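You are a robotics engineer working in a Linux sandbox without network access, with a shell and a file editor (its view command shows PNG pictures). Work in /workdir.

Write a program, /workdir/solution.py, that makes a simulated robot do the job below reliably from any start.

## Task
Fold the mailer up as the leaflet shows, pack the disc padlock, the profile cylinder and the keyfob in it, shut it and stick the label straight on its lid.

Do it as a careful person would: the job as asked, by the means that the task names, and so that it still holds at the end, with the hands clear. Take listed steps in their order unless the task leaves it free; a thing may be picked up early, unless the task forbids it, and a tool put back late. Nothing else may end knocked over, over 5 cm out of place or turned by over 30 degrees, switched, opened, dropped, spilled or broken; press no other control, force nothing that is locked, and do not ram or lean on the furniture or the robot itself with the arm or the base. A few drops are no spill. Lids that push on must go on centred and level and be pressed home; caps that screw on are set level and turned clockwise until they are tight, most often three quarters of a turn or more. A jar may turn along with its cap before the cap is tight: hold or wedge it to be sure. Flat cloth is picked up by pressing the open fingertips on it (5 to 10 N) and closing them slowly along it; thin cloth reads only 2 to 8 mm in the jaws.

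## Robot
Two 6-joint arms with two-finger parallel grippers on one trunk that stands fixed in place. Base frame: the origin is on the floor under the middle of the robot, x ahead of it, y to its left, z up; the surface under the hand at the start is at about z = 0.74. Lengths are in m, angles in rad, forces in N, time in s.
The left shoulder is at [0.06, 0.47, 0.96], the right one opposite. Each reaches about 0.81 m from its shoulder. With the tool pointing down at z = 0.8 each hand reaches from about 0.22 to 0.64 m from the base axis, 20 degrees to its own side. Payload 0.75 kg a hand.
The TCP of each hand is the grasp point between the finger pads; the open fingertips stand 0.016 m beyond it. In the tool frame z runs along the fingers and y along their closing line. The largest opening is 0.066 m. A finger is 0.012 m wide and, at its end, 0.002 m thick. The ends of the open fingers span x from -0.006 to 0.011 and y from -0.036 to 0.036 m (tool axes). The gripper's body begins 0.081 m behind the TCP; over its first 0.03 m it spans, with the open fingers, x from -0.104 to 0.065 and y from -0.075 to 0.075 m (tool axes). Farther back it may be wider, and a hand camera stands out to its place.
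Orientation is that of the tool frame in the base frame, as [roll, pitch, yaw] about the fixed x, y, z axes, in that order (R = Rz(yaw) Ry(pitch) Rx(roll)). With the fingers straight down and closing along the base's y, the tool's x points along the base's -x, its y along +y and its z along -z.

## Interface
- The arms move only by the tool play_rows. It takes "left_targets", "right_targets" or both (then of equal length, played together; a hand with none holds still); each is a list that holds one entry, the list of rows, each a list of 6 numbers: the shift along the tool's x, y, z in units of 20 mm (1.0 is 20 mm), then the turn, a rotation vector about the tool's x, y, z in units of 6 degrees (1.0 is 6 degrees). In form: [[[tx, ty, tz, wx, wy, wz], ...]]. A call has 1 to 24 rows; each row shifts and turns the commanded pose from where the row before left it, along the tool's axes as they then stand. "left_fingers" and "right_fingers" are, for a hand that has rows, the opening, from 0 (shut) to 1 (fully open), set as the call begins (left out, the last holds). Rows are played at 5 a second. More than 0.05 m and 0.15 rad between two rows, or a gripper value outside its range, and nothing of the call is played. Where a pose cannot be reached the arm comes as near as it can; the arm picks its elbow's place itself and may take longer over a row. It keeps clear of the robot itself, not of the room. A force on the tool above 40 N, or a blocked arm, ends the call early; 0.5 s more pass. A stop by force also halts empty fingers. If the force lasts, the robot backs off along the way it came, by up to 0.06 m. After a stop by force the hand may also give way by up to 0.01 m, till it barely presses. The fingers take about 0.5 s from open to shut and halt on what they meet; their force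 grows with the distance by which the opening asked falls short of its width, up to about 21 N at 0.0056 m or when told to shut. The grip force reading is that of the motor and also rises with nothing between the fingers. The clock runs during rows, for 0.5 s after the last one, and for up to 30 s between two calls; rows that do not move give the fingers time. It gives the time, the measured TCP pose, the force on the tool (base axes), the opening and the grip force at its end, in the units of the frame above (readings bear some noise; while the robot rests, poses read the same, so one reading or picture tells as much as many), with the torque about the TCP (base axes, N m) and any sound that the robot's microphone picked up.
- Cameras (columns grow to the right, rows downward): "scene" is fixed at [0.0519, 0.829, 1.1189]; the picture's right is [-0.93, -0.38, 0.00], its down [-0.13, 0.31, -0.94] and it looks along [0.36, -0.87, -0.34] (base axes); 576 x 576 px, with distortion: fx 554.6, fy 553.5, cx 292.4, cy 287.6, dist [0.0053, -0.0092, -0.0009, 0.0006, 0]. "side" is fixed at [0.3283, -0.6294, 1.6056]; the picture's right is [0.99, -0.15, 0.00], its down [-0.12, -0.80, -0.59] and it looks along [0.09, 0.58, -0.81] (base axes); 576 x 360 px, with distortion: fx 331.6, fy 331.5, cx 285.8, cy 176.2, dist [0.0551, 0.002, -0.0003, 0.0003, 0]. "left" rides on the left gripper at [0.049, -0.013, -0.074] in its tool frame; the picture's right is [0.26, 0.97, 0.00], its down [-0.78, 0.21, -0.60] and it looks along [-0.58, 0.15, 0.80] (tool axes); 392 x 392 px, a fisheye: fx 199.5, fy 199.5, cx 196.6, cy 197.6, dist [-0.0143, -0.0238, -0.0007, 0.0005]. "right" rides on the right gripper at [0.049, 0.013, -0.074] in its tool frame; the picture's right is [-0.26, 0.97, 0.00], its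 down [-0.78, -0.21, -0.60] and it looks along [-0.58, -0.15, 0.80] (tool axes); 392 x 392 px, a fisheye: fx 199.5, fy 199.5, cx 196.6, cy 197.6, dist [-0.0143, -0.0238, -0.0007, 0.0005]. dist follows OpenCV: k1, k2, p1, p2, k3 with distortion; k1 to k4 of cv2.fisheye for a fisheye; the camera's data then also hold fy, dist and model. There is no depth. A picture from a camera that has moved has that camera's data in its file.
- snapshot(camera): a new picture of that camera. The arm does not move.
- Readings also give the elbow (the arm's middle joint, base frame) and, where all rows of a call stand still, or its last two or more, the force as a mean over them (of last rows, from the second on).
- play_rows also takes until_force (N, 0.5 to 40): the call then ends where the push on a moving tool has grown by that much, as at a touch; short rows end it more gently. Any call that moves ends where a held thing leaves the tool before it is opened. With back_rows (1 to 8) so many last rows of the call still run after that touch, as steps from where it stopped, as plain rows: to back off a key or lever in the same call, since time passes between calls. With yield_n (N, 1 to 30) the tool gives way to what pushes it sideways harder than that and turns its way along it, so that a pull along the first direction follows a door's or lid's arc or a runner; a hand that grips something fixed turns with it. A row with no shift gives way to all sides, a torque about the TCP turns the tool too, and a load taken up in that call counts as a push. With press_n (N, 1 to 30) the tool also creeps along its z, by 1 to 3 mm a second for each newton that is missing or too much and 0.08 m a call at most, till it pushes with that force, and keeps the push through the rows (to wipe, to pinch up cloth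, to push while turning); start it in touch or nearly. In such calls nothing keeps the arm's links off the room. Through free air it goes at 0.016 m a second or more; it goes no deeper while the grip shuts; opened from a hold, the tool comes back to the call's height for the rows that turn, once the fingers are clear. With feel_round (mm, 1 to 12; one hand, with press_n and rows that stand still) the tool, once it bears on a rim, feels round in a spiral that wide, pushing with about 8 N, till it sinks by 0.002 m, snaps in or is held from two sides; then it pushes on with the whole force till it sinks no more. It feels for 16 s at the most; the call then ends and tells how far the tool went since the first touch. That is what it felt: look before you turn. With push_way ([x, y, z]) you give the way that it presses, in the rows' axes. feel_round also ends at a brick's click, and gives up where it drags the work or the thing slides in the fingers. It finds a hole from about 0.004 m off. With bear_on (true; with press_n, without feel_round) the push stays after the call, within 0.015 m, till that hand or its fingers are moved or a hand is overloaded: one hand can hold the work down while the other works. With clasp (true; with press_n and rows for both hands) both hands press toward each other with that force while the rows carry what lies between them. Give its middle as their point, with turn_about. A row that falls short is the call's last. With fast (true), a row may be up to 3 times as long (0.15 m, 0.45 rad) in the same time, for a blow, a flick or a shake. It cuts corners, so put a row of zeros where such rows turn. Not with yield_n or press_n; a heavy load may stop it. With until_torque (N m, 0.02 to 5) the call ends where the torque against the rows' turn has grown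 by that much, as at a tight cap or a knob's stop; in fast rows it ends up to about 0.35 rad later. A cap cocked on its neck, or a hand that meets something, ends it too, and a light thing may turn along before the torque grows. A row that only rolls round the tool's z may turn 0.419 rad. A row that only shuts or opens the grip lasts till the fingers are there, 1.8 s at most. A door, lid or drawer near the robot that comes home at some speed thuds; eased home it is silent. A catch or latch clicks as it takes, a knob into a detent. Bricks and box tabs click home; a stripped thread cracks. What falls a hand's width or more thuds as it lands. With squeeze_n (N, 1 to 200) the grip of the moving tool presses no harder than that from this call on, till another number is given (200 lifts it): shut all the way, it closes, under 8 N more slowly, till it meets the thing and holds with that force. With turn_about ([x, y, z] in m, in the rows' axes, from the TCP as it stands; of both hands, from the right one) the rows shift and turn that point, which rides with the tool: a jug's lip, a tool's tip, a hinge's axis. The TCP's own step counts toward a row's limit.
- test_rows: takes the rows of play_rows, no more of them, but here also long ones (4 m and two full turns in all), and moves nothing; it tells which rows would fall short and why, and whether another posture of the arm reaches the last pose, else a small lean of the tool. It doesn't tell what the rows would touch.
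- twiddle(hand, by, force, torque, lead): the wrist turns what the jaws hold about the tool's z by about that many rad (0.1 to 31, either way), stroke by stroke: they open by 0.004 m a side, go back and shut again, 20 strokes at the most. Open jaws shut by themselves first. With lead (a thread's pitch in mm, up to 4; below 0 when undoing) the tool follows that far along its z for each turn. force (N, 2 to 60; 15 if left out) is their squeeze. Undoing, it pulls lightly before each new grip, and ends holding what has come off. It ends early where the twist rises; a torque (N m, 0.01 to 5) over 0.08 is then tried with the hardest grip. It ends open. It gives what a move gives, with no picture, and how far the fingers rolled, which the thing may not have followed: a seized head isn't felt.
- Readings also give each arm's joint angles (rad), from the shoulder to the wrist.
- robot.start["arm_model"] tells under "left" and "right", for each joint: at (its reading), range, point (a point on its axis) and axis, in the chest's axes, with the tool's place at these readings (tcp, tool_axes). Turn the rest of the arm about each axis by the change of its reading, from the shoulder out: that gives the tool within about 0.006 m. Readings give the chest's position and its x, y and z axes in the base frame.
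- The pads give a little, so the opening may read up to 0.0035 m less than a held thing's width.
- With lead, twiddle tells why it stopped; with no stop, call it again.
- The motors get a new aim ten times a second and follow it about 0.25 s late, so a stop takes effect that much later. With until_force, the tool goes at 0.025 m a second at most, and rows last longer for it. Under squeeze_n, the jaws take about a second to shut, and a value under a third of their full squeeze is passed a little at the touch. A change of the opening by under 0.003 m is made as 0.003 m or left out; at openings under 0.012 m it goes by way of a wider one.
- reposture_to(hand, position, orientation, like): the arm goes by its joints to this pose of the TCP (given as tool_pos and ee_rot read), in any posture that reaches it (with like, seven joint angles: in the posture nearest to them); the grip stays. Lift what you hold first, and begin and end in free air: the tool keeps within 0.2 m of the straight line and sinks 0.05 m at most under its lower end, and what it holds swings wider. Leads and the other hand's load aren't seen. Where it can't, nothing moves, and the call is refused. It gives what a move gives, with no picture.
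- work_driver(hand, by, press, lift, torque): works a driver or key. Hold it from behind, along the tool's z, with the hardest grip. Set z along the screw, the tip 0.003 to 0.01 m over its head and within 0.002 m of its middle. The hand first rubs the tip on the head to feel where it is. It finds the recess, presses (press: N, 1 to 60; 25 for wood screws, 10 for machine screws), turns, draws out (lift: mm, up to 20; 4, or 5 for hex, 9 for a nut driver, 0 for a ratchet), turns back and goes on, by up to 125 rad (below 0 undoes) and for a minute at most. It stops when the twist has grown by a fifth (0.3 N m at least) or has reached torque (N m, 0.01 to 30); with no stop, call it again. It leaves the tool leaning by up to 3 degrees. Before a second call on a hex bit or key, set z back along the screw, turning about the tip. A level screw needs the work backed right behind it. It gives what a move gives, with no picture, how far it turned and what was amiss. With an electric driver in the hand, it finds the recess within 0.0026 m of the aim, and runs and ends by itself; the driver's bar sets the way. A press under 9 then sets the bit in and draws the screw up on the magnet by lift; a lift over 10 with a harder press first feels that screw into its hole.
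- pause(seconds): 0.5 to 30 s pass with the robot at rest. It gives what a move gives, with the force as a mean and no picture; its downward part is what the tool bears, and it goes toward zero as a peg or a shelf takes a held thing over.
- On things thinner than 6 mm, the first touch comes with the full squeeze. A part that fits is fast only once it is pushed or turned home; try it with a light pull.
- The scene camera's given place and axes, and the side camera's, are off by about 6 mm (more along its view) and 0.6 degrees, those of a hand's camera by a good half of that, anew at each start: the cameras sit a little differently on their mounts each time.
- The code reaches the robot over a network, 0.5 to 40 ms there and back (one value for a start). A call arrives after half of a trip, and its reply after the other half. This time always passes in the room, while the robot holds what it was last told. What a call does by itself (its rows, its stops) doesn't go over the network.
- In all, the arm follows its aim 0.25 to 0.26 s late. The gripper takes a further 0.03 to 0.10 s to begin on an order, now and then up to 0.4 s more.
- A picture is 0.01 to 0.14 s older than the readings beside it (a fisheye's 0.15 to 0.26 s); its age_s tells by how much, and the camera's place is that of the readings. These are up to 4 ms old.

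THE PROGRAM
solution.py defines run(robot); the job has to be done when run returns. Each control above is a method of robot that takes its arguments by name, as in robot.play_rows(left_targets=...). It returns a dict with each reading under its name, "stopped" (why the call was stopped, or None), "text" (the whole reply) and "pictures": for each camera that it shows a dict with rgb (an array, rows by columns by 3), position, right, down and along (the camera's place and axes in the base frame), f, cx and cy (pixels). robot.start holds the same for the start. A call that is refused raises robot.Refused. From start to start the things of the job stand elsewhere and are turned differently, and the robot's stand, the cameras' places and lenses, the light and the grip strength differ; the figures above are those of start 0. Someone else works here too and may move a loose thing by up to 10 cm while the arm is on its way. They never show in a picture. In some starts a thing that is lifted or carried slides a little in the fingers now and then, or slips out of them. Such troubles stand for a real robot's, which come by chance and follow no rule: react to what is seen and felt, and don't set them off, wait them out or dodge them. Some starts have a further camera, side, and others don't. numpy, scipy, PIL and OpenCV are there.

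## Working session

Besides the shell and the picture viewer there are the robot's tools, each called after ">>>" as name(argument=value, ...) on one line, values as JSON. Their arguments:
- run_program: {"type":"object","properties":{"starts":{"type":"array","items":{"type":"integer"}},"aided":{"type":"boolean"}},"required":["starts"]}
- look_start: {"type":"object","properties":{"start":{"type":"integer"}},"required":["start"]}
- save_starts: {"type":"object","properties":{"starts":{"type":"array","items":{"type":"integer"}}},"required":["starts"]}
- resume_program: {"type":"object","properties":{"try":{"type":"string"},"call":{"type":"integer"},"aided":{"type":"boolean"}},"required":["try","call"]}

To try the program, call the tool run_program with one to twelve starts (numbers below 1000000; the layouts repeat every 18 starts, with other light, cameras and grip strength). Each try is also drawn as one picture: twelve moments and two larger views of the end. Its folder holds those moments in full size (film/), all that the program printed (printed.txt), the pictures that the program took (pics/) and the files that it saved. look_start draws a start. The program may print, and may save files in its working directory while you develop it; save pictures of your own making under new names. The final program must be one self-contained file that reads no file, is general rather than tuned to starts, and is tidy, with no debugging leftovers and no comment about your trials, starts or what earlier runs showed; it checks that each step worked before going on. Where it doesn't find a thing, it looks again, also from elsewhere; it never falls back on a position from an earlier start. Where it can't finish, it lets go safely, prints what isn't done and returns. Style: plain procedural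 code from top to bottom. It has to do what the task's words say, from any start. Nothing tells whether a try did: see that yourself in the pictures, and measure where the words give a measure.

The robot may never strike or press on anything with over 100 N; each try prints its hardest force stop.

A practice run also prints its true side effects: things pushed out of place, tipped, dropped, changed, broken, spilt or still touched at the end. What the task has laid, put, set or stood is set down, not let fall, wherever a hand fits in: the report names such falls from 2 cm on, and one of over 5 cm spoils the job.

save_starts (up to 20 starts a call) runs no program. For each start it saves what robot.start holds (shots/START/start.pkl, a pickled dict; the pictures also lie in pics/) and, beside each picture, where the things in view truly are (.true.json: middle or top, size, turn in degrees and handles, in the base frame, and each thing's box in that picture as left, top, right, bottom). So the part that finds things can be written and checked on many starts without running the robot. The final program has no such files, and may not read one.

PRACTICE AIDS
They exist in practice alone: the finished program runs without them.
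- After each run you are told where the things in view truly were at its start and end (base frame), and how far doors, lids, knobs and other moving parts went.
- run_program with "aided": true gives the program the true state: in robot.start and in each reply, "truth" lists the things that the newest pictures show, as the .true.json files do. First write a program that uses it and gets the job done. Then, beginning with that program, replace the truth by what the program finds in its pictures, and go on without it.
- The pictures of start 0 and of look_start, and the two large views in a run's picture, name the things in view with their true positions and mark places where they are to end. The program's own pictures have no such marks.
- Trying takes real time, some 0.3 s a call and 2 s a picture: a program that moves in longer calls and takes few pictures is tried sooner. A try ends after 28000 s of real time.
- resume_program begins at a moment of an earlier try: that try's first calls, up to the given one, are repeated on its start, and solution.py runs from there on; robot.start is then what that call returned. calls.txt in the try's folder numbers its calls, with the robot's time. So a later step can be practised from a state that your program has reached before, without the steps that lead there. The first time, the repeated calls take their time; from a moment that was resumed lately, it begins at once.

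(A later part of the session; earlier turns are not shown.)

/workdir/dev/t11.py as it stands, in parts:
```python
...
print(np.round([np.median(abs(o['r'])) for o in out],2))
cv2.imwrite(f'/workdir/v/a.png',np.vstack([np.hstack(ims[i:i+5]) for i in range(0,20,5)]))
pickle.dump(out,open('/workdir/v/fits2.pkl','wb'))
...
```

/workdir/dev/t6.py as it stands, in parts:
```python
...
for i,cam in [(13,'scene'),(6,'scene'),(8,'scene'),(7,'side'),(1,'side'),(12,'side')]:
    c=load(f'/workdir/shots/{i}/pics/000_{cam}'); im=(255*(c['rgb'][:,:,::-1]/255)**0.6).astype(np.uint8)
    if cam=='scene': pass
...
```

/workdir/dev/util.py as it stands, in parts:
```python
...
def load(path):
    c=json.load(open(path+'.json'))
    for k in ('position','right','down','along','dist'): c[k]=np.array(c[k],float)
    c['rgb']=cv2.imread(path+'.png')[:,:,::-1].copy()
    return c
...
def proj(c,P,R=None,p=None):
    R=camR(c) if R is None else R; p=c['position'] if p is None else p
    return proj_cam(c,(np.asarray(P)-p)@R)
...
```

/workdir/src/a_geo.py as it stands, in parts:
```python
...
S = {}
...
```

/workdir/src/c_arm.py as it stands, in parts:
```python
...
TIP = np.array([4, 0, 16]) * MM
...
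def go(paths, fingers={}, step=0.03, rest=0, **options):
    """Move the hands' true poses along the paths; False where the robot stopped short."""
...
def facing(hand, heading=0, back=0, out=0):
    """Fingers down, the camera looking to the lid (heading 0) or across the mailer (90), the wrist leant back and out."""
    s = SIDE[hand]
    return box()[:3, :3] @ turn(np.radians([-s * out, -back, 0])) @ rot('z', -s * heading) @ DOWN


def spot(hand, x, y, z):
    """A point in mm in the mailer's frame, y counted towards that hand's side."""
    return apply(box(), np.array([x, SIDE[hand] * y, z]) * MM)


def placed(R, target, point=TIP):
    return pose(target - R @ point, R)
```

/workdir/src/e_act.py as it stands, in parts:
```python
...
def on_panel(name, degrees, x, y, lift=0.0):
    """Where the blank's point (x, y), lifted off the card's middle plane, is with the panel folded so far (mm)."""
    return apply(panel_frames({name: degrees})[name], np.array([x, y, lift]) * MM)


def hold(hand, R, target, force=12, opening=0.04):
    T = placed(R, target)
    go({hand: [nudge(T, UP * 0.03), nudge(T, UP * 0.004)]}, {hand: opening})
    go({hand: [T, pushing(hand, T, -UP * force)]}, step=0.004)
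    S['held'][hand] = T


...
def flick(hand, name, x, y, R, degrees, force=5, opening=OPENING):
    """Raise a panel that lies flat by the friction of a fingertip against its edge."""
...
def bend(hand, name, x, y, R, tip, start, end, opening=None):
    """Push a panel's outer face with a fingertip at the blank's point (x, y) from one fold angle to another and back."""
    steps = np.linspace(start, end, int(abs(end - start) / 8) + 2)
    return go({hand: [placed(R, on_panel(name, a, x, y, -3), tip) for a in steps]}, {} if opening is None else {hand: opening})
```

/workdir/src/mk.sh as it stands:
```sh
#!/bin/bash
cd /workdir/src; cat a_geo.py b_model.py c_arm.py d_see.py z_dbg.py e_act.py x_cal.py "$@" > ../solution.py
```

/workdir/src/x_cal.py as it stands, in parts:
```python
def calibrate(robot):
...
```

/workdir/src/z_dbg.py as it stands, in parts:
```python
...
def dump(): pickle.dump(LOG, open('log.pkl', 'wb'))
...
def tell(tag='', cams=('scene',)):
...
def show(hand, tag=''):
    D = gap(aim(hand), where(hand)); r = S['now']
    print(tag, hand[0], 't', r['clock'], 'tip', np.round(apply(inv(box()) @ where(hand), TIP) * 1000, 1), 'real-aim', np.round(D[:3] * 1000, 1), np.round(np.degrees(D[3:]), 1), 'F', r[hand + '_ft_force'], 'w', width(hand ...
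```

>>> run_program(starts=[8], aided=true)

```text
start 8: the program ran to its end; ended at 150 s after 60 calls; force stops 0; side effects: order box back is still touched; order box left back ear is still touched; picture: runs/010_start8/film.png
truly, at the start (base frame, m): mailer middle [0.304, -0.038, 0.741], turned -94.0 degrees; disc padlock middle [0.332, 0.377, 0.749], turned 69.0 degrees; mailer inside top [0.308, -0.039, 0.743], turned -94.0 degrees; profile cylinder middle [0.631, 0.297, 0.748], turned -52.0 degrees; keyfob middle [0.565, 0.172, 0.748], turned 8.0 degrees; label middle [0.455, -0.367, 0.815], turned -82.0 degrees; mailer left inner wall middle [0.318, 0.171, 0.741], turned to 0.0 degrees (shut 90.0, open 0.0); mailer left back ear middle [0.406, 0.083, 0.741], turned to 0.0 degrees (shut 90.0, open 0.0); mailer left wall top middle [0.315, 0.135, 0.741], turned to 0.0 degrees (shut 90.0, open 0.0); mailer left outer wall middle [0.313, 0.098, 0.741], turned to 0.0 degrees (shut 90.0, open 0.0); mailer left lid wing middle [0.5, 0.066, 0.741], turned to 0.0 degrees (shut 90.0, open 0.0); mailer right outer wall middle [0.295, -0.175, 0.741], turned to 0.0 degrees (shut 90.0, open 0.0); mailer right back ear middle [0.389, -0.172, 0.741], turned to 0.0 degrees (shut 90.0, open 0.0); mailer back wall middle [0.399, -0.044, 0.741], turned to -0.0 degrees (shut 90.0, open 0.0); mailer right wall top middle [0.293, -0.212, 0.741], turned to 0.0 degrees (shut 90.0, open 0.0); mailer right front ear middle [0.202, -0.159, 0.741], turned to -0.0 degrees (shut 90.0, open 0.0)
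truly, at the end (base frame, m): mailer middle [0.304, -0.038, 0.742], turned -94.0 degrees; disc padlock middle [0.332, 0.377, 0.749], turned 69.0 degrees; mailer inside top [0.308, -0.038, 0.743], turned -94.0 degrees; profile cylinder middle [0.631, 0.297, 0.748], turned -52.0 degrees; keyfob middle [0.565, 0.172, 0.748], turned 8.0 degrees; label middle [0.455, -0.367, 0.815], turned -82.0 degrees; mailer left back ear middle [0.406, 0.079, 0.757], turned to 33.9 degrees (shut 90.0, open 0.0); mailer back wall middle [0.399, -0.044, 0.741], turned to -0.0 degrees (shut 90.0, open 0.0); mailer right back ear middle [0.39, -0.171, 0.742], turned to 0.0 degrees (shut 90.0, open 0.0); mailer left outer wall middle [0.313, 0.099, 0.742], turned to 0.0 degrees (shut 90.0, open 0.0); mailer left wall top middle [0.315, 0.136, 0.742], turned to -0.0 degrees (shut 90.0, open 0.0); mailer lid middle [0.492, -0.05, 0.741], turned to 0.0 degrees (shut 90.0, open 0.0); mailer left lid wing middle [0.501, 0.067, 0.742], turned to 0.0 degrees (shut 90.0, open 0.0); mailer left inner wall middle [0.318, 0.172, 0.742], turned to -0.0 degrees (shut 90.0, open 0.0); mailer right lid wing middle [0.485, -0.167, 0.742], turned to 0.0 degrees (shut 90.0, open 0.0); mailer right outer wall middle [0.295, -0.175, 0.742], turned to 0.0 degrees (shut 90.0, open 0.0)
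truly, parts that move: mailer left inner wall turns from 90 (shut) to 0 (open) degrees: 0 at the start, 0 to 0 on the way, -0 at the end; mailer left back ear turns from 90 (shut) to 0 (open) degrees: 0 at the start, 0 to 89.6 on the way, 33.9 at the end; mailer left wall top turns from 90 (shut) to 0 (open) degrees: 0 at the start, 0 to 0 on the way, -0 at the end; mailer left outer wall turns from 90 (shut) to 0 (open) degrees: 0 at the start, 0 to 0 on the way, 0 at the end; mailer left lid wing turns from 90 (shut) to 0 (open) degrees: 0 at the start, 0 to 0 on the way, 0 at the end; mailer right outer wall turns from 90 (shut) to 0 (open) degrees: 0 at the start, 0 to 0 on the way, 0 at the end; mailer right back ear turns from 90 (shut) to 0 (open) degrees: 0 at the start, 0 to 0 on the way, 0 at the end; mailer back wall turns from 90 (shut) to 0 (open) degrees: -0 at the start, -0 to -0 on the way, -0 at the end
left [1.0, 0.99, 0.88, 0.98] [ 0.1  0.1  0.3 -4.5  0.9 -1.4]
right [1.0, 0.97, 0.95, 0.98] [-0.1 -0.3  0.1  3.2 -1.9 -3. ]
hold r t 38.8 tip [ 87.5 -22.7   6.4] real-aim [ 9.4 10.  19.6] [ 2.4 -1.9 -0.4] F [4.4, 4.6, 18.9] w 0.0203
edge l t 43.5 tip [ 89.7 127.9  14.6] real-aim [13.8 15.6 -1.7] [0.5 0.2 2.2] F [-8.1, 15.5, 8.7] w 0.0661
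top l t 46.4 tip [89.3 98.2 65.6] real-aim [11.   8.2  3. ] [-0.1 -0.6  0.8] F [-6.9, 9.7, 5.8] w 0.0661
flicked t 46.4 [0.304, -0.038, 0.742] -94.0 0 {'left back ear': 62}
released t 47.4 [0.304, -0.038, 0.742] -94.0 0 {'left back ear': 28}
at 90 t 52.3 [0.304, -0.038, 0.742] -94.0 0 {'left back ear': 89}
back t 54.9 [0.304, -0.038, 0.742] -94.0 0 {'left back ear': 43}
later t 54.9 [0.304, -0.038, 0.742] -94.0 0 {'left back ear': 43}
at 90 t 68.0 [0.304, -0.038, 0.742] -94.0 0 {'left back ear': 87}
held t 68.0 [0.304, -0.038, 0.742] -94.0 0 {'left back ear': 90}
back t 91.2 [0.304, -0.038, 0.742] -94.0 0 {'left back ear': 52}
back 3 t 96.3 [0.304, -0.038, 0.742] -94.0 0 {'left back ear': 52}
 l t 102.2 tip [89.6 78.3 44.4] real-aim [-0.4 -0.2 -0.2] [-0.1 -0.1  0.1] F [-7.0, 5.9, 3.9] w 0.0
at 120 t 102.2 [0.304, -0.038, 0.742] -94.0 0 {'left back ear': 52}
back t 104.9 [0.304, -0.038, 0.742] -94.0 0 {'left back ear': 39}
 l t 107.9 tip [90.3 60.2 28. ] real-aim [ 0.3  0.2 -0.1] [0.1 0.2 0. ] F [-6.4, 6.0, 3.8] w 0.0
at 150 t 107.9 [0.304, -0.038, 0.742] -94.0 0 {'left back ear': 41}
back t 111.5 [0.304, -0.038, 0.742] -94.0 0 {'left back ear': 39}
 l t 115.1 tip [90.4 53.1  9.2] real-aim [0.5 0.6 0.5] [-0.   0.3  0.2] F [-7.1, 6.2, 4.0] w 0.0
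at 175 t 115.1 [0.304, -0.038, 0.742] -94.0 0 {'left back ear': 41}
back t 119.3 [0.304, -0.038, 0.742] -94.0 0 {'left back ear': 39}
later t 119.3 [0.304, -0.038, 0.742] -94.0 0 {'left back ear': 34}
```

```bash
cd /workdir/src && cat > x7.py <<'EOF'
def wait(s): S['now'] = S['robot'].pause(seconds=s)
def run(robot):
    calibrate(robot)
    hold('right', facing('right', 90, 0, 35), spot('right', 85, 25, 3), opening=0.02)
    name = 'left back ear'
    flick('left', name, 90, 158.4, facing('left', 0, 0, 25), 80); A = tell('released')
    R = facing('left', 0, 0, 45)
    go({'left': [placed(R, on_panel(name, 55, 90, 195)), placed(R, on_panel(name, 10, 90, 185))]})
    go({'left': placed(R, on_panel(name, 10, 90, 185))}, {'left': 0}, rest=3)
    go({'left': placed(R, on_panel(name, 15, 90, 148, -3))})
    for a in (105, 120, 135, 150, 165, 180):
        bend('left', name, 90, 148, R, TIP, 20, a); show('left'); tell('at %d' % a)
        bend('left', name, 90, 148, R, TIP, a, 20); tell('back')
    wait(30); tell('later'); wait(30); tell('later')
    bend('left', name, 90, 148, R, TIP, 20, 150)
    for k in range(3): wait(20); tell('held')
    bend('left', name, 90, 148, R, TIP, 150, 20); tell('back')
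    for k in range(3): wait(20); tell('later')
    dump()
EOF
./mk.sh x7.py
```

```text
(no output)
```

>>> run_program(starts=[8], aided=true)

```text
start 8: the program ran to its end; ended at 293 s after 74 calls; force stops 0; side effects: order box back is still touched; picture: runs/011_start8/film.png
truly, at the start (base frame, m): mailer middle [0.304, -0.038, 0.741], turned -94.0 degrees; disc padlock middle [0.332, 0.377, 0.749], turned 69.0 degrees; mailer inside top [0.308, -0.039, 0.743], turned -94.0 degrees; profile cylinder middle [0.631, 0.297, 0.748], turned -52.0 degrees; keyfob middle [0.565, 0.172, 0.748], turned 8.0 degrees; label middle [0.455, -0.367, 0.815], turned -82.0 degrees; mailer left inner wall middle [0.318, 0.171, 0.741], turned to 0.0 degrees (shut 90.0, open 0.0); mailer left back ear middle [0.406, 0.083, 0.741], turned to 0.0 degrees (shut 90.0, open 0.0); mailer left wall top middle [0.315, 0.135, 0.741], turned to 0.0 degrees (shut 90.0, open 0.0); mailer left outer wall middle [0.313, 0.098, 0.741], turned to 0.0 degrees (shut 90.0, open 0.0); mailer left lid wing middle [0.5, 0.066, 0.741], turned to 0.0 degrees (shut 90.0, open 0.0); mailer right outer wall middle [0.295, -0.175, 0.741], turned to 0.0 degrees (shut 90.0, open 0.0); mailer right back ear middle [0.389, -0.172, 0.741], turned to 0.0 degrees (shut 90.0, open 0.0); mailer back wall middle [0.399, -0.044, 0.741], turned to -0.0 degrees (shut 90.0, open 0.0); mailer right wall top middle [0.293, -0.212, 0.741], turned to 0.0 degrees (shut 90.0, open 0.0); mailer right front ear middle [0.202, -0.159, 0.741], turned to -0.0 degrees (shut 90.0, open 0.0)
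truly, at the end (base frame, m): mailer middle [0.304, -0.038, 0.742], turned -94.0 degrees; disc padlock middle [0.332, 0.377, 0.749], turned 69.0 degrees; mailer inside top [0.308, -0.039, 0.743], turned -94.0 degrees; profile cylinder middle [0.631, 0.297, 0.748], turned -52.0 degrees; keyfob middle [0.565, 0.172, 0.748], turned 8.0 degrees; label middle [0.455, -0.367, 0.815], turned -82.0 degrees; mailer back wall middle [0.399, -0.045, 0.741], turned to -0.0 degrees (shut 90.0, open 0.0); mailer left back ear middle [0.404, 0.054, 0.769], turned to 92.9 degrees (shut 90.0, open 0.0); mailer left wall top middle [0.315, 0.135, 0.742], turned to -0.0 degrees (shut 90.0, open 0.0); mailer left outer wall middle [0.313, 0.098, 0.742], turned to 0.0 degrees (shut 90.0, open 0.0); mailer right back ear middle [0.389, -0.172, 0.742], turned to 0.0 degrees (shut 90.0, open 0.0); mailer left lid wing middle [0.5, 0.066, 0.742], turned to 0.0 degrees (shut 90.0, open 0.0); mailer left inner wall middle [0.318, 0.171, 0.742], turned to 0.0 degrees (shut 90.0, open 0.0); mailer lid middle [0.492, -0.051, 0.741], turned to 0.0 degrees (shut 90.0, open 0.0); mailer right lid wing middle [0.485, -0.167, 0.742], turned to 0.0 degrees (shut 90.0, open 0.0); mailer right outer wall middle [0.295, -0.175, 0.742], turned to 0.0 degrees (shut 90.0, open 0.0)
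truly, parts that move: mailer left inner wall turns from 90 (shut) to 0 (open) degrees: 0 at the start, 0 to 0 on the way, 0 at the end; mailer left back ear turns from 90 (shut) to 0 (open) degrees: 0 at the start, 0 to 172 on the way, 92.9 at the end; mailer left wall top turns from 90 (shut) to 0 (open) degrees: 0 at the start, 0 to 0 on the way, -0 at the end; mailer left outer wall turns from 90 (shut) to 0 (open) degrees: 0 at the start, 0 to 0 on the way, 0 at the end; mailer left lid wing turns from 90 (shut) to 0 (open) degrees: 0 at the start, 0 to 0 on the way, 0 at the end; mailer right outer wall turns from 90 (shut) to 0 (open) degrees: 0 at the start, 0 to 0 on the way, 0 at the end; mailer right back ear turns from 90 (shut) to 0 (open) degrees: 0 at the start, 0 to 0 on the way, 0 at the end; mailer back wall turns from 90 (shut) to 0 (open) degrees: -0 at the start, -0 to -0 on the way, -0 at the end
left [1.0, 0.98, 0.88, 0.95] [ 0.1  0.2  0.3 -4.5  0.9 -1.3]
right [1.0, 0.97, 0.96, 0.97] [-0.1 -0.3  0.1  3.2 -1.8 -3.1]
edge l t 43.4 tip [ 89.7 128.1  14.3] real-aim [13.8 15.8 -2. ] [0.6 0.1 2. ] F [-8.0, 15.1, 8.0] w 0.0661
top l t 47.0 tip [89.9 80.7 72.1] real-aim [8.1 3.8 5. ] [-0.5 -0.7  0.7] F [-7.1, 8.1, 5.2] w 0.0659
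flicked t 47.0 [0.305, -0.038, 0.742] -94.0 0 {'left back ear': 81}
released t 48.0 [0.305, -0.038, 0.742] -94.0 0 {'left back ear': 38}
 l t 55.6 tip [90.5 93.9 48.1] real-aim [ 0.6  3.4 -0.5] [0.1 0.1 0.1] F [-6.1, 5.6, 3.4] w 0.0
at 105 t 55.6 [0.304, -0.038, 0.742] -94.0 0 {'left back ear': 102}
back t 58.5 [0.304, -0.038, 0.742] -94.0 0 {'left back ear': 50}
 l t 61.9 tip [90.6 80.5 44. ] real-aim [ 0.7  1.8 -0.5] [ 0.3 -0.1  0. ] F [-5.9, 6.7, 4.7] w 0.0
at 120 t 61.9 [0.304, -0.038, 0.742] -94.0 0 {'left back ear': 118}
back t 65.3 [0.304, -0.038, 0.742] -94.0 0 {'left back ear': 59}
 l t 69.1 tip [90.6 70.6 36.4] real-aim [ 0.7  2.4 -1.2] [0.  0.2 0.1] F [-6.2, 7.3, 4.6] w 0.0
at 135 t 69.1 [0.304, -0.038, 0.742] -94.0 0 {'left back ear': 133}
back t 72.9 [0.304, -0.038, 0.742] -94.0 0 {'left back ear': 68}
 l t 77.1 tip [91.4 60.  28.1] real-aim [ 1.4  0.  -0. ] [0.1 0.3 0.1] F [-6.4, 6.0, 5.0] w 0.0
at 150 t 77.1 [0.304, -0.038, 0.742] -94.0 0 {'left back ear': 149}
back t 81.3 [0.304, -0.038, 0.742] -94.0 0 {'left back ear': 76}
 l t 85.9 tip [90.1 55.2 18.4] real-aim [0.2 0.9 1.5] [-0.1  0.3  0.4] F [-5.3, 6.7, 5.0] w 0.0
at 165 t 85.9 [0.304, -0.038, 0.742] -94.0 0 {'left back ear': 162}
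back t 90.4 [0.304, -0.038, 0.742] -94.0 0 {'left back ear': 85}
 l t 95.4 tip [92.  50.7 10.4] real-aim [ 1.9 -1.3  5.8] [-0.5 -0.1 -0. ] F [-11.3, 12.4, 13.5] w 0.0
at 180 t 95.4 [0.304, -0.038, 0.742] -94.0 0 {'left back ear': 172}
back t 100.4 [0.304, -0.038, 0.742] -94.0 0 {'left back ear': 93}
later t 131.0 [0.304, -0.038, 0.742] -94.0 0 {'left back ear': 93}
later t 161.6 [0.304, -0.038, 0.742] -94.0 0 {'left back ear': 93}
held t 186.3 [0.304, -0.038, 0.742] -94.0 0 {'left back ear': 148}
held t 206.8 [0.304, -0.038, 0.742] -94.0 0 {'left back ear': 149}
held t 227.4 [0.304, -0.038, 0.742] -94.0 0 {'left back ear': 150}
back t 231.6 [0.304, -0.038, 0.742] -94.0 0 {'left back ear': 93}
later t 252.1 [0.304, -0.038, 0.742] -94.0 0 {'left back ear': 93}
later t 272.7 [0.304, -0.038, 0.742] -94.0 0 {'left back ear': 93}
later t 293.2 [0.304, -0.038, 0.742] -94.0 0 {'left back ear': 93}
```

```bash
cd /workdir/dev && cat > t15.py <<'EOF'
from util import *
import os
ims=[]
for i in range(18):
    cam='side' if os.path.exists(f'/workdir/shots/{i}/pics/000_side.png') else 'scene'
    c=load(f'/workdir/shots/{i}/pics/000_{cam}')
    xs=np.arange(0.90,0.10,-0.0028); ys=np.arange(0.52,-0.50,-0.0028)
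    Y,X=np.meshgrid(ys,xs); uv=proj(c,np.stack([X,Y,0*X+0.741],-1)).astype(np.float32)
    im=cv2.remap(c['rgb'][:,:,::-1].copy(),uv[...,0],uv[...,1],cv2.INTER_LINEAR)
    for x in (0.70,0.18): cv2.line(im,(0,int((0.9-x)/0.0028)),(400,int((0.9-x)/0.0028)),(0,255,255),1)
    cv2.putText(im,str(i)+cam,(5,20),0,0.6,(0,0,255),2); ims.append(im)
ims+=[ims[0]*0]*2
cv2.imwrite('/workdir/v/a.png',np.vstack([np.hstack(ims[i:i+5]) for i in range(0,20,5)]))
EOF
python3 t15.py
```

```text
(no output)
```

View /workdir/v/a.png

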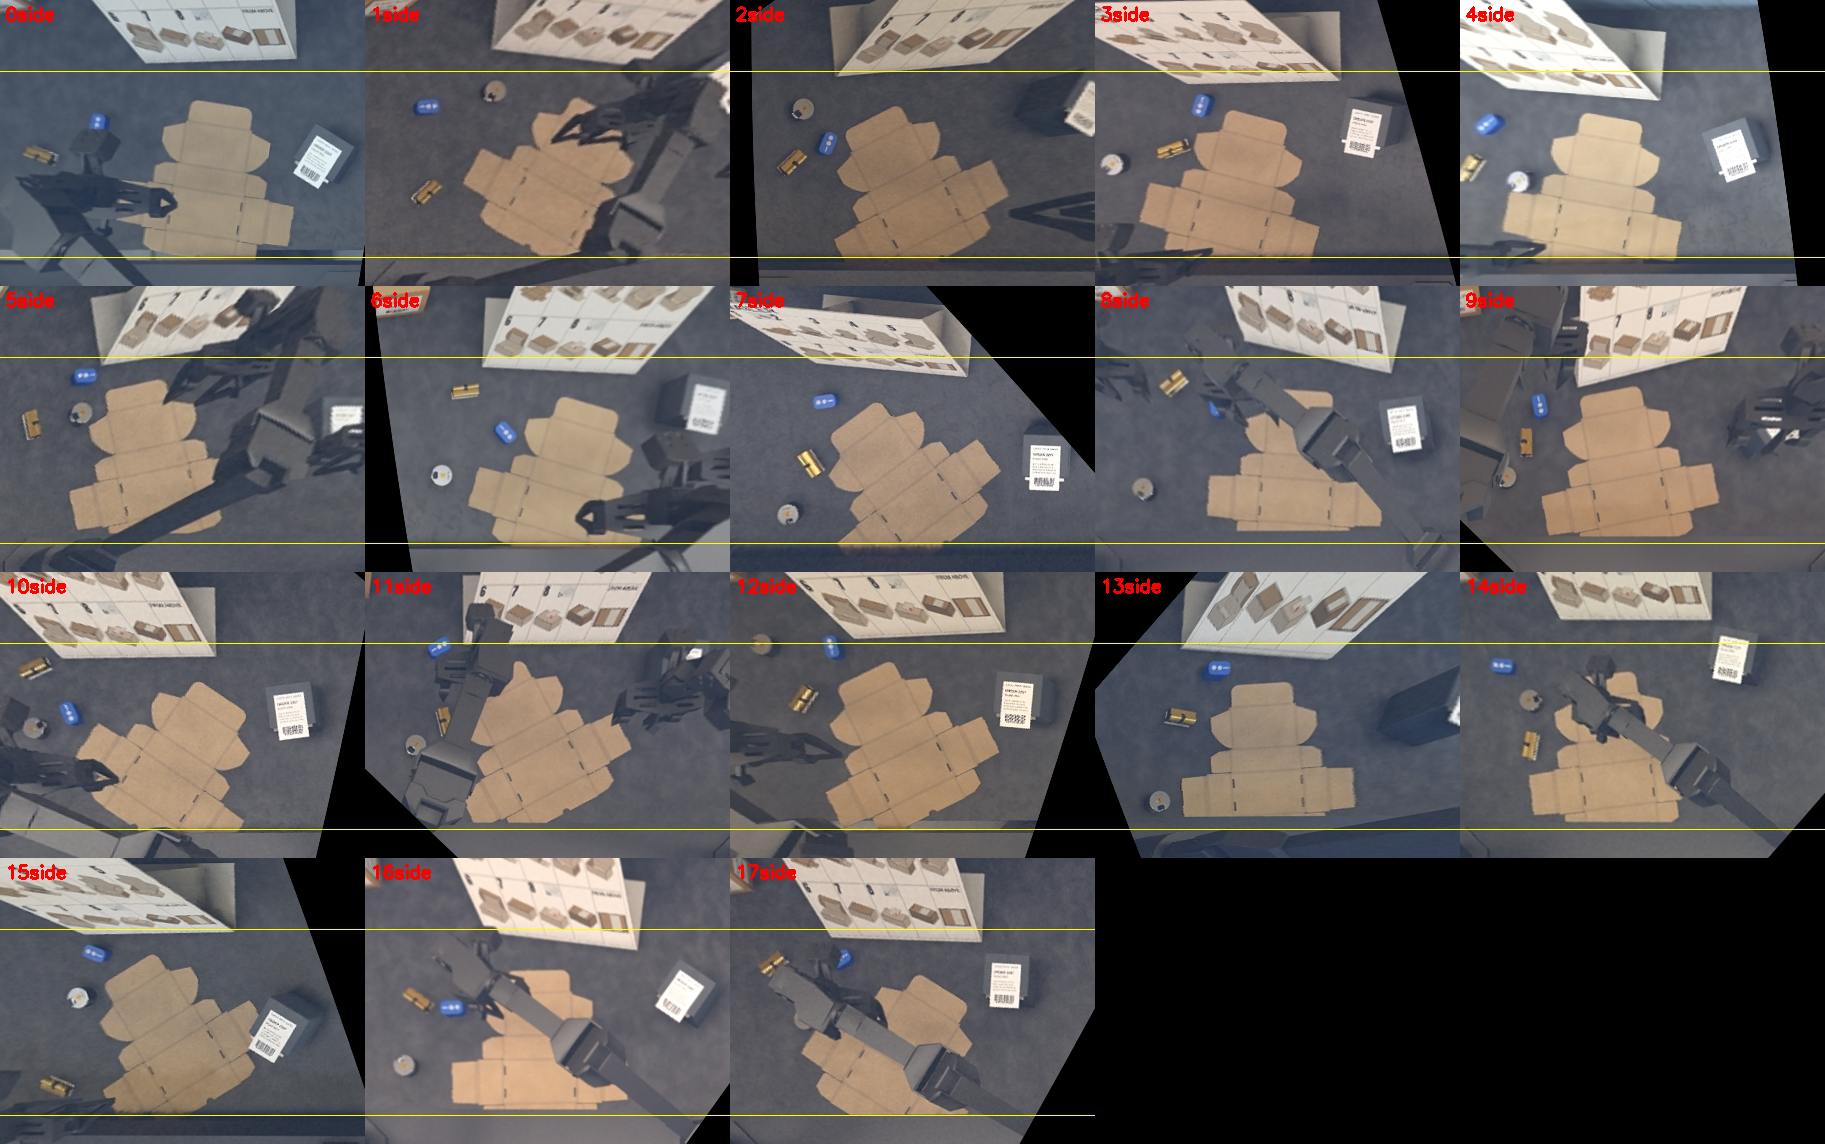

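```bash
cd /workdir/src && ls -la && cat mk.sh && cat a_geo.py b_model.py
```

```text
total 60
drwxr-xr-x 2 agent agent  4096 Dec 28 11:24 .
drwxr-xr-x 9 agent agent  4096 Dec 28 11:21 ..
-rw-r--r-- 1 agent agent  1616 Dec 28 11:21 a_geo.py
-rw-r--r-- 1 agent agent  3424 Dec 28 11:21 b_model.py
-rw-r--r-- 1 agent agent  7063 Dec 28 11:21 c_arm.py
-rw-r--r-- 1 agent agent 11452 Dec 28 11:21 d_see.py
-rw-r--r-- 1 agent agent  2501 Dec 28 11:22 e_act.py
-rwxr-xr-x 1 agent agent   120 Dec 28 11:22 mk.sh
-rw-r--r-- 1 agent agent   876 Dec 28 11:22 x6.py
-rw-r--r-- 1 agent agent  1023 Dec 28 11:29 x7.py
-rw-r--r-- 1 agent agent  2063 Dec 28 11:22 x_cal.py
-rw-r--r-- 1 agent agent  2789 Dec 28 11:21 z_dbg.py
#!/bin/bash
cd /workdir/src; cat a_geo.py b_model.py c_arm.py d_see.py z_dbg.py e_act.py x_cal.py "$@" > ../solution.py
import numpy as np
import cv2
from scipy.spatial.transform import Rotation

HANDS = ('left', 'right')
SIDE = {'left': 1, 'right': -1}
OTHER = {'left': 'right', 'right': 'left'}
TABLE = 0.74
CARD = 0.003
MM = 0.001
UP = np.array([0.0, 0.0, 1.0])
S = {}


# ---------------------------------------------------------------- geometry

def turn(vector):
    return cv2.Rodrigues(np.asarray(vector, float))[0]


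def rot(axis, degrees):
    return turn(np.radians(degrees) * np.eye(3)['xyz'.index(axis)])


def rotvec(R):
    return Rotation.from_matrix(R).as_rotvec()


def pose(p, R=np.eye(3)):
    T = np.eye(4)
    T[:3, :3], T[:3, 3] = R, p
    return T


def inv(T):
    return pose(-T[:3, :3].T @ T[:3, 3], T[:3, :3].T)


def apply(T, points):
    return np.asarray(points) @ T[:3, :3].T + T[:3, 3]


def gap(A, B):
    """Shift and turn from pose A to pose B, in base axes."""
    return np.r_[B[:3, 3] - A[:3, 3], rotvec(B[:3, :3] @ A[:3, :3].T)]


def nudge(T, step):
    step = np.r_[step, np.zeros(6 - len(step))]
    return pose(T[:3, 3] + step[:3], turn(step[3:]) @ T[:3, :3])


def blend(A, B, t):
    return nudge(A, t * gap(A, B))


def unit(v):
    return v / (np.linalg.norm(v, axis=-1, keepdims=True) + 1e-12)


def nearest_rotation(M):
    u, _, v = np.linalg.svd(M)
    return u @ v


def inside(polygon, points):
    hit = np.zeros(points.shape[:-1], bool)
    x, y = points[..., 0], points[..., 1]
    for a, b in zip(polygon, np.roll(polygon, -1, 0)):
        if a[1] != b[1]:
            hit ^= ((a[1] > y) != (b[1] > y)) & (x < a[0] + (y - a[1]) * (b[0] - a[0]) / (b[1] - a[1]))
    return hit


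# ---------------------------------------------------------------- the mailer
# Its frame lies under the middle of the base, x towards the lid, y to the left. Outlines are in mm on the flat blank.

def mirror_x(points):
    return [(-x, y) for x, y in points[::-1]]


def mirror_y(points):
    return [(x, -y) for x, y in points[::-1]]


def make_panels():
    """name: (parent, point on the crease, axis of the crease, outline)"""
    ear = [(65, 100), (127, 100), (124.4, 133.8), (110.7, 158.4), (68.5, 158.4), (65, 155)]
    wing = [(131.5, 92), (243, 92), (222, 150.6), (183, 150.6), (165.5, 139.7), (149, 126), (137.3, 110.5)]
    tuck = [(309.6, 70), (306.3, 78.3), (300.5, 84.7), (290, 88), (248.3, 88)]
    front = [(-61.5, 100), (-128.5, 100), (-128.5, 12), (-120, 8)]
    panels = {
        'base': (None, (0, 0), (0, 0), [(-61.5, -103.2), (61.5, -103.2), (61.5, 103.2), (-61.5, 103.2)]),
        'back': ('base', (61.5, 0), (0, -1), [(61.5, -100), (128.6, -100), (128.6, 100), (61.5, 100)]),
        'front': ('base', (-61.5, 0), (0, 1), front + [(-117.5, 0)] + mirror_y(front)),
        'lid': ('back', (128.6, 0), (0, -1), [(128.6, -92), (248.3, -92), (248.3, 92), (128.6, 92)]),
        'tuck': ('lid', (248.3, 0), (0, -1), tuck + mirror_y(tuck)),
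    }
    for side, s in SIDE.items():
        for name, parent, y, outline in (
                ('outer wall', 'base', 103.2, [(-62.6, 103.2), (62.6, 103.2), (62.6, 172), (-62.6, 172)]),
                ('wall top', side + ' outer wall', 170.2, [(-58.4, 170.2), (58.4, 170.2), (58.4, 177), (-58.4, 177)]),
                ('inner wall', side + ' wall top', 177, [(-58.4, 177), (58.4, 177), (55.4, 243), (-55.4, 243)]),
                ('back ear', 'back', 100, ear), ('front ear', 'front', 100, mirror_x(ear)), ('wing', 'lid', 92, wing)):
            panels[side + ' ' + name] = (parent, (0, s * y), (s, 0), outline if s > 0 else mirror_y(outline))
    return {n: (parent, np.r_[point, 0] * MM, np.r_[axis, 0.0], np.array(outline) * MM)
            for n, (parent, point, axis, outline) in panels.items()}


PANELS = make_panels()
NAMES = list(PANELS)
SLOTS = np.array([(x, y) for x in (-32.3, 32.3) for y in (-97.5, 97.5)]) * MM

# What is estimated: per arm six joint offsets and a shift of its foot, the mailer's x, y and yaw, and its fold angles.
OFFSETS = {'left': slice(0, 6), 'right': slice(9, 15)}
FOOT = {'left': slice(6, 9), 'right': slice(15, 18)}
PLACE = slice(18, 21)
FOLD = {name: 21 + i for i, name in enumerate(NAMES)}


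def box():
    x, y, yaw = S['x'][PLACE]
    return pose([x, y, TABLE], turn(yaw * UP))


def angle(name):
    return float(np.degrees(S['x'][FOLD[name]]))


def panel_frames(changed={}):
    """For each panel, the pose that takes points of the flat blank's middle plane to the base frame."""
    frames = {}
    for name, (parent, point, axis, _) in PANELS.items():
        R = turn(np.radians(changed.get(name, angle(name))) * axis)
        frames[name] = frames[parent] @ pose(point - R @ point, R) if parent else box() @ pose(UP * CARD / 2)
    return frames


def believe(index, value, spread):
    S['x'][index] = value
    S['P'][index, :] = S['P'][:, index] = 0
    S['P'][index, index] = spread ** 2


def expect(name, degrees, spread):
    believe(FOLD[name], np.radians(degrees), np.radians(spread))


def may_have_slid(distance):
    S['P'][PLACE, PLACE] += np.diag([distance, distance, distance / 0.12]) ** 2
```

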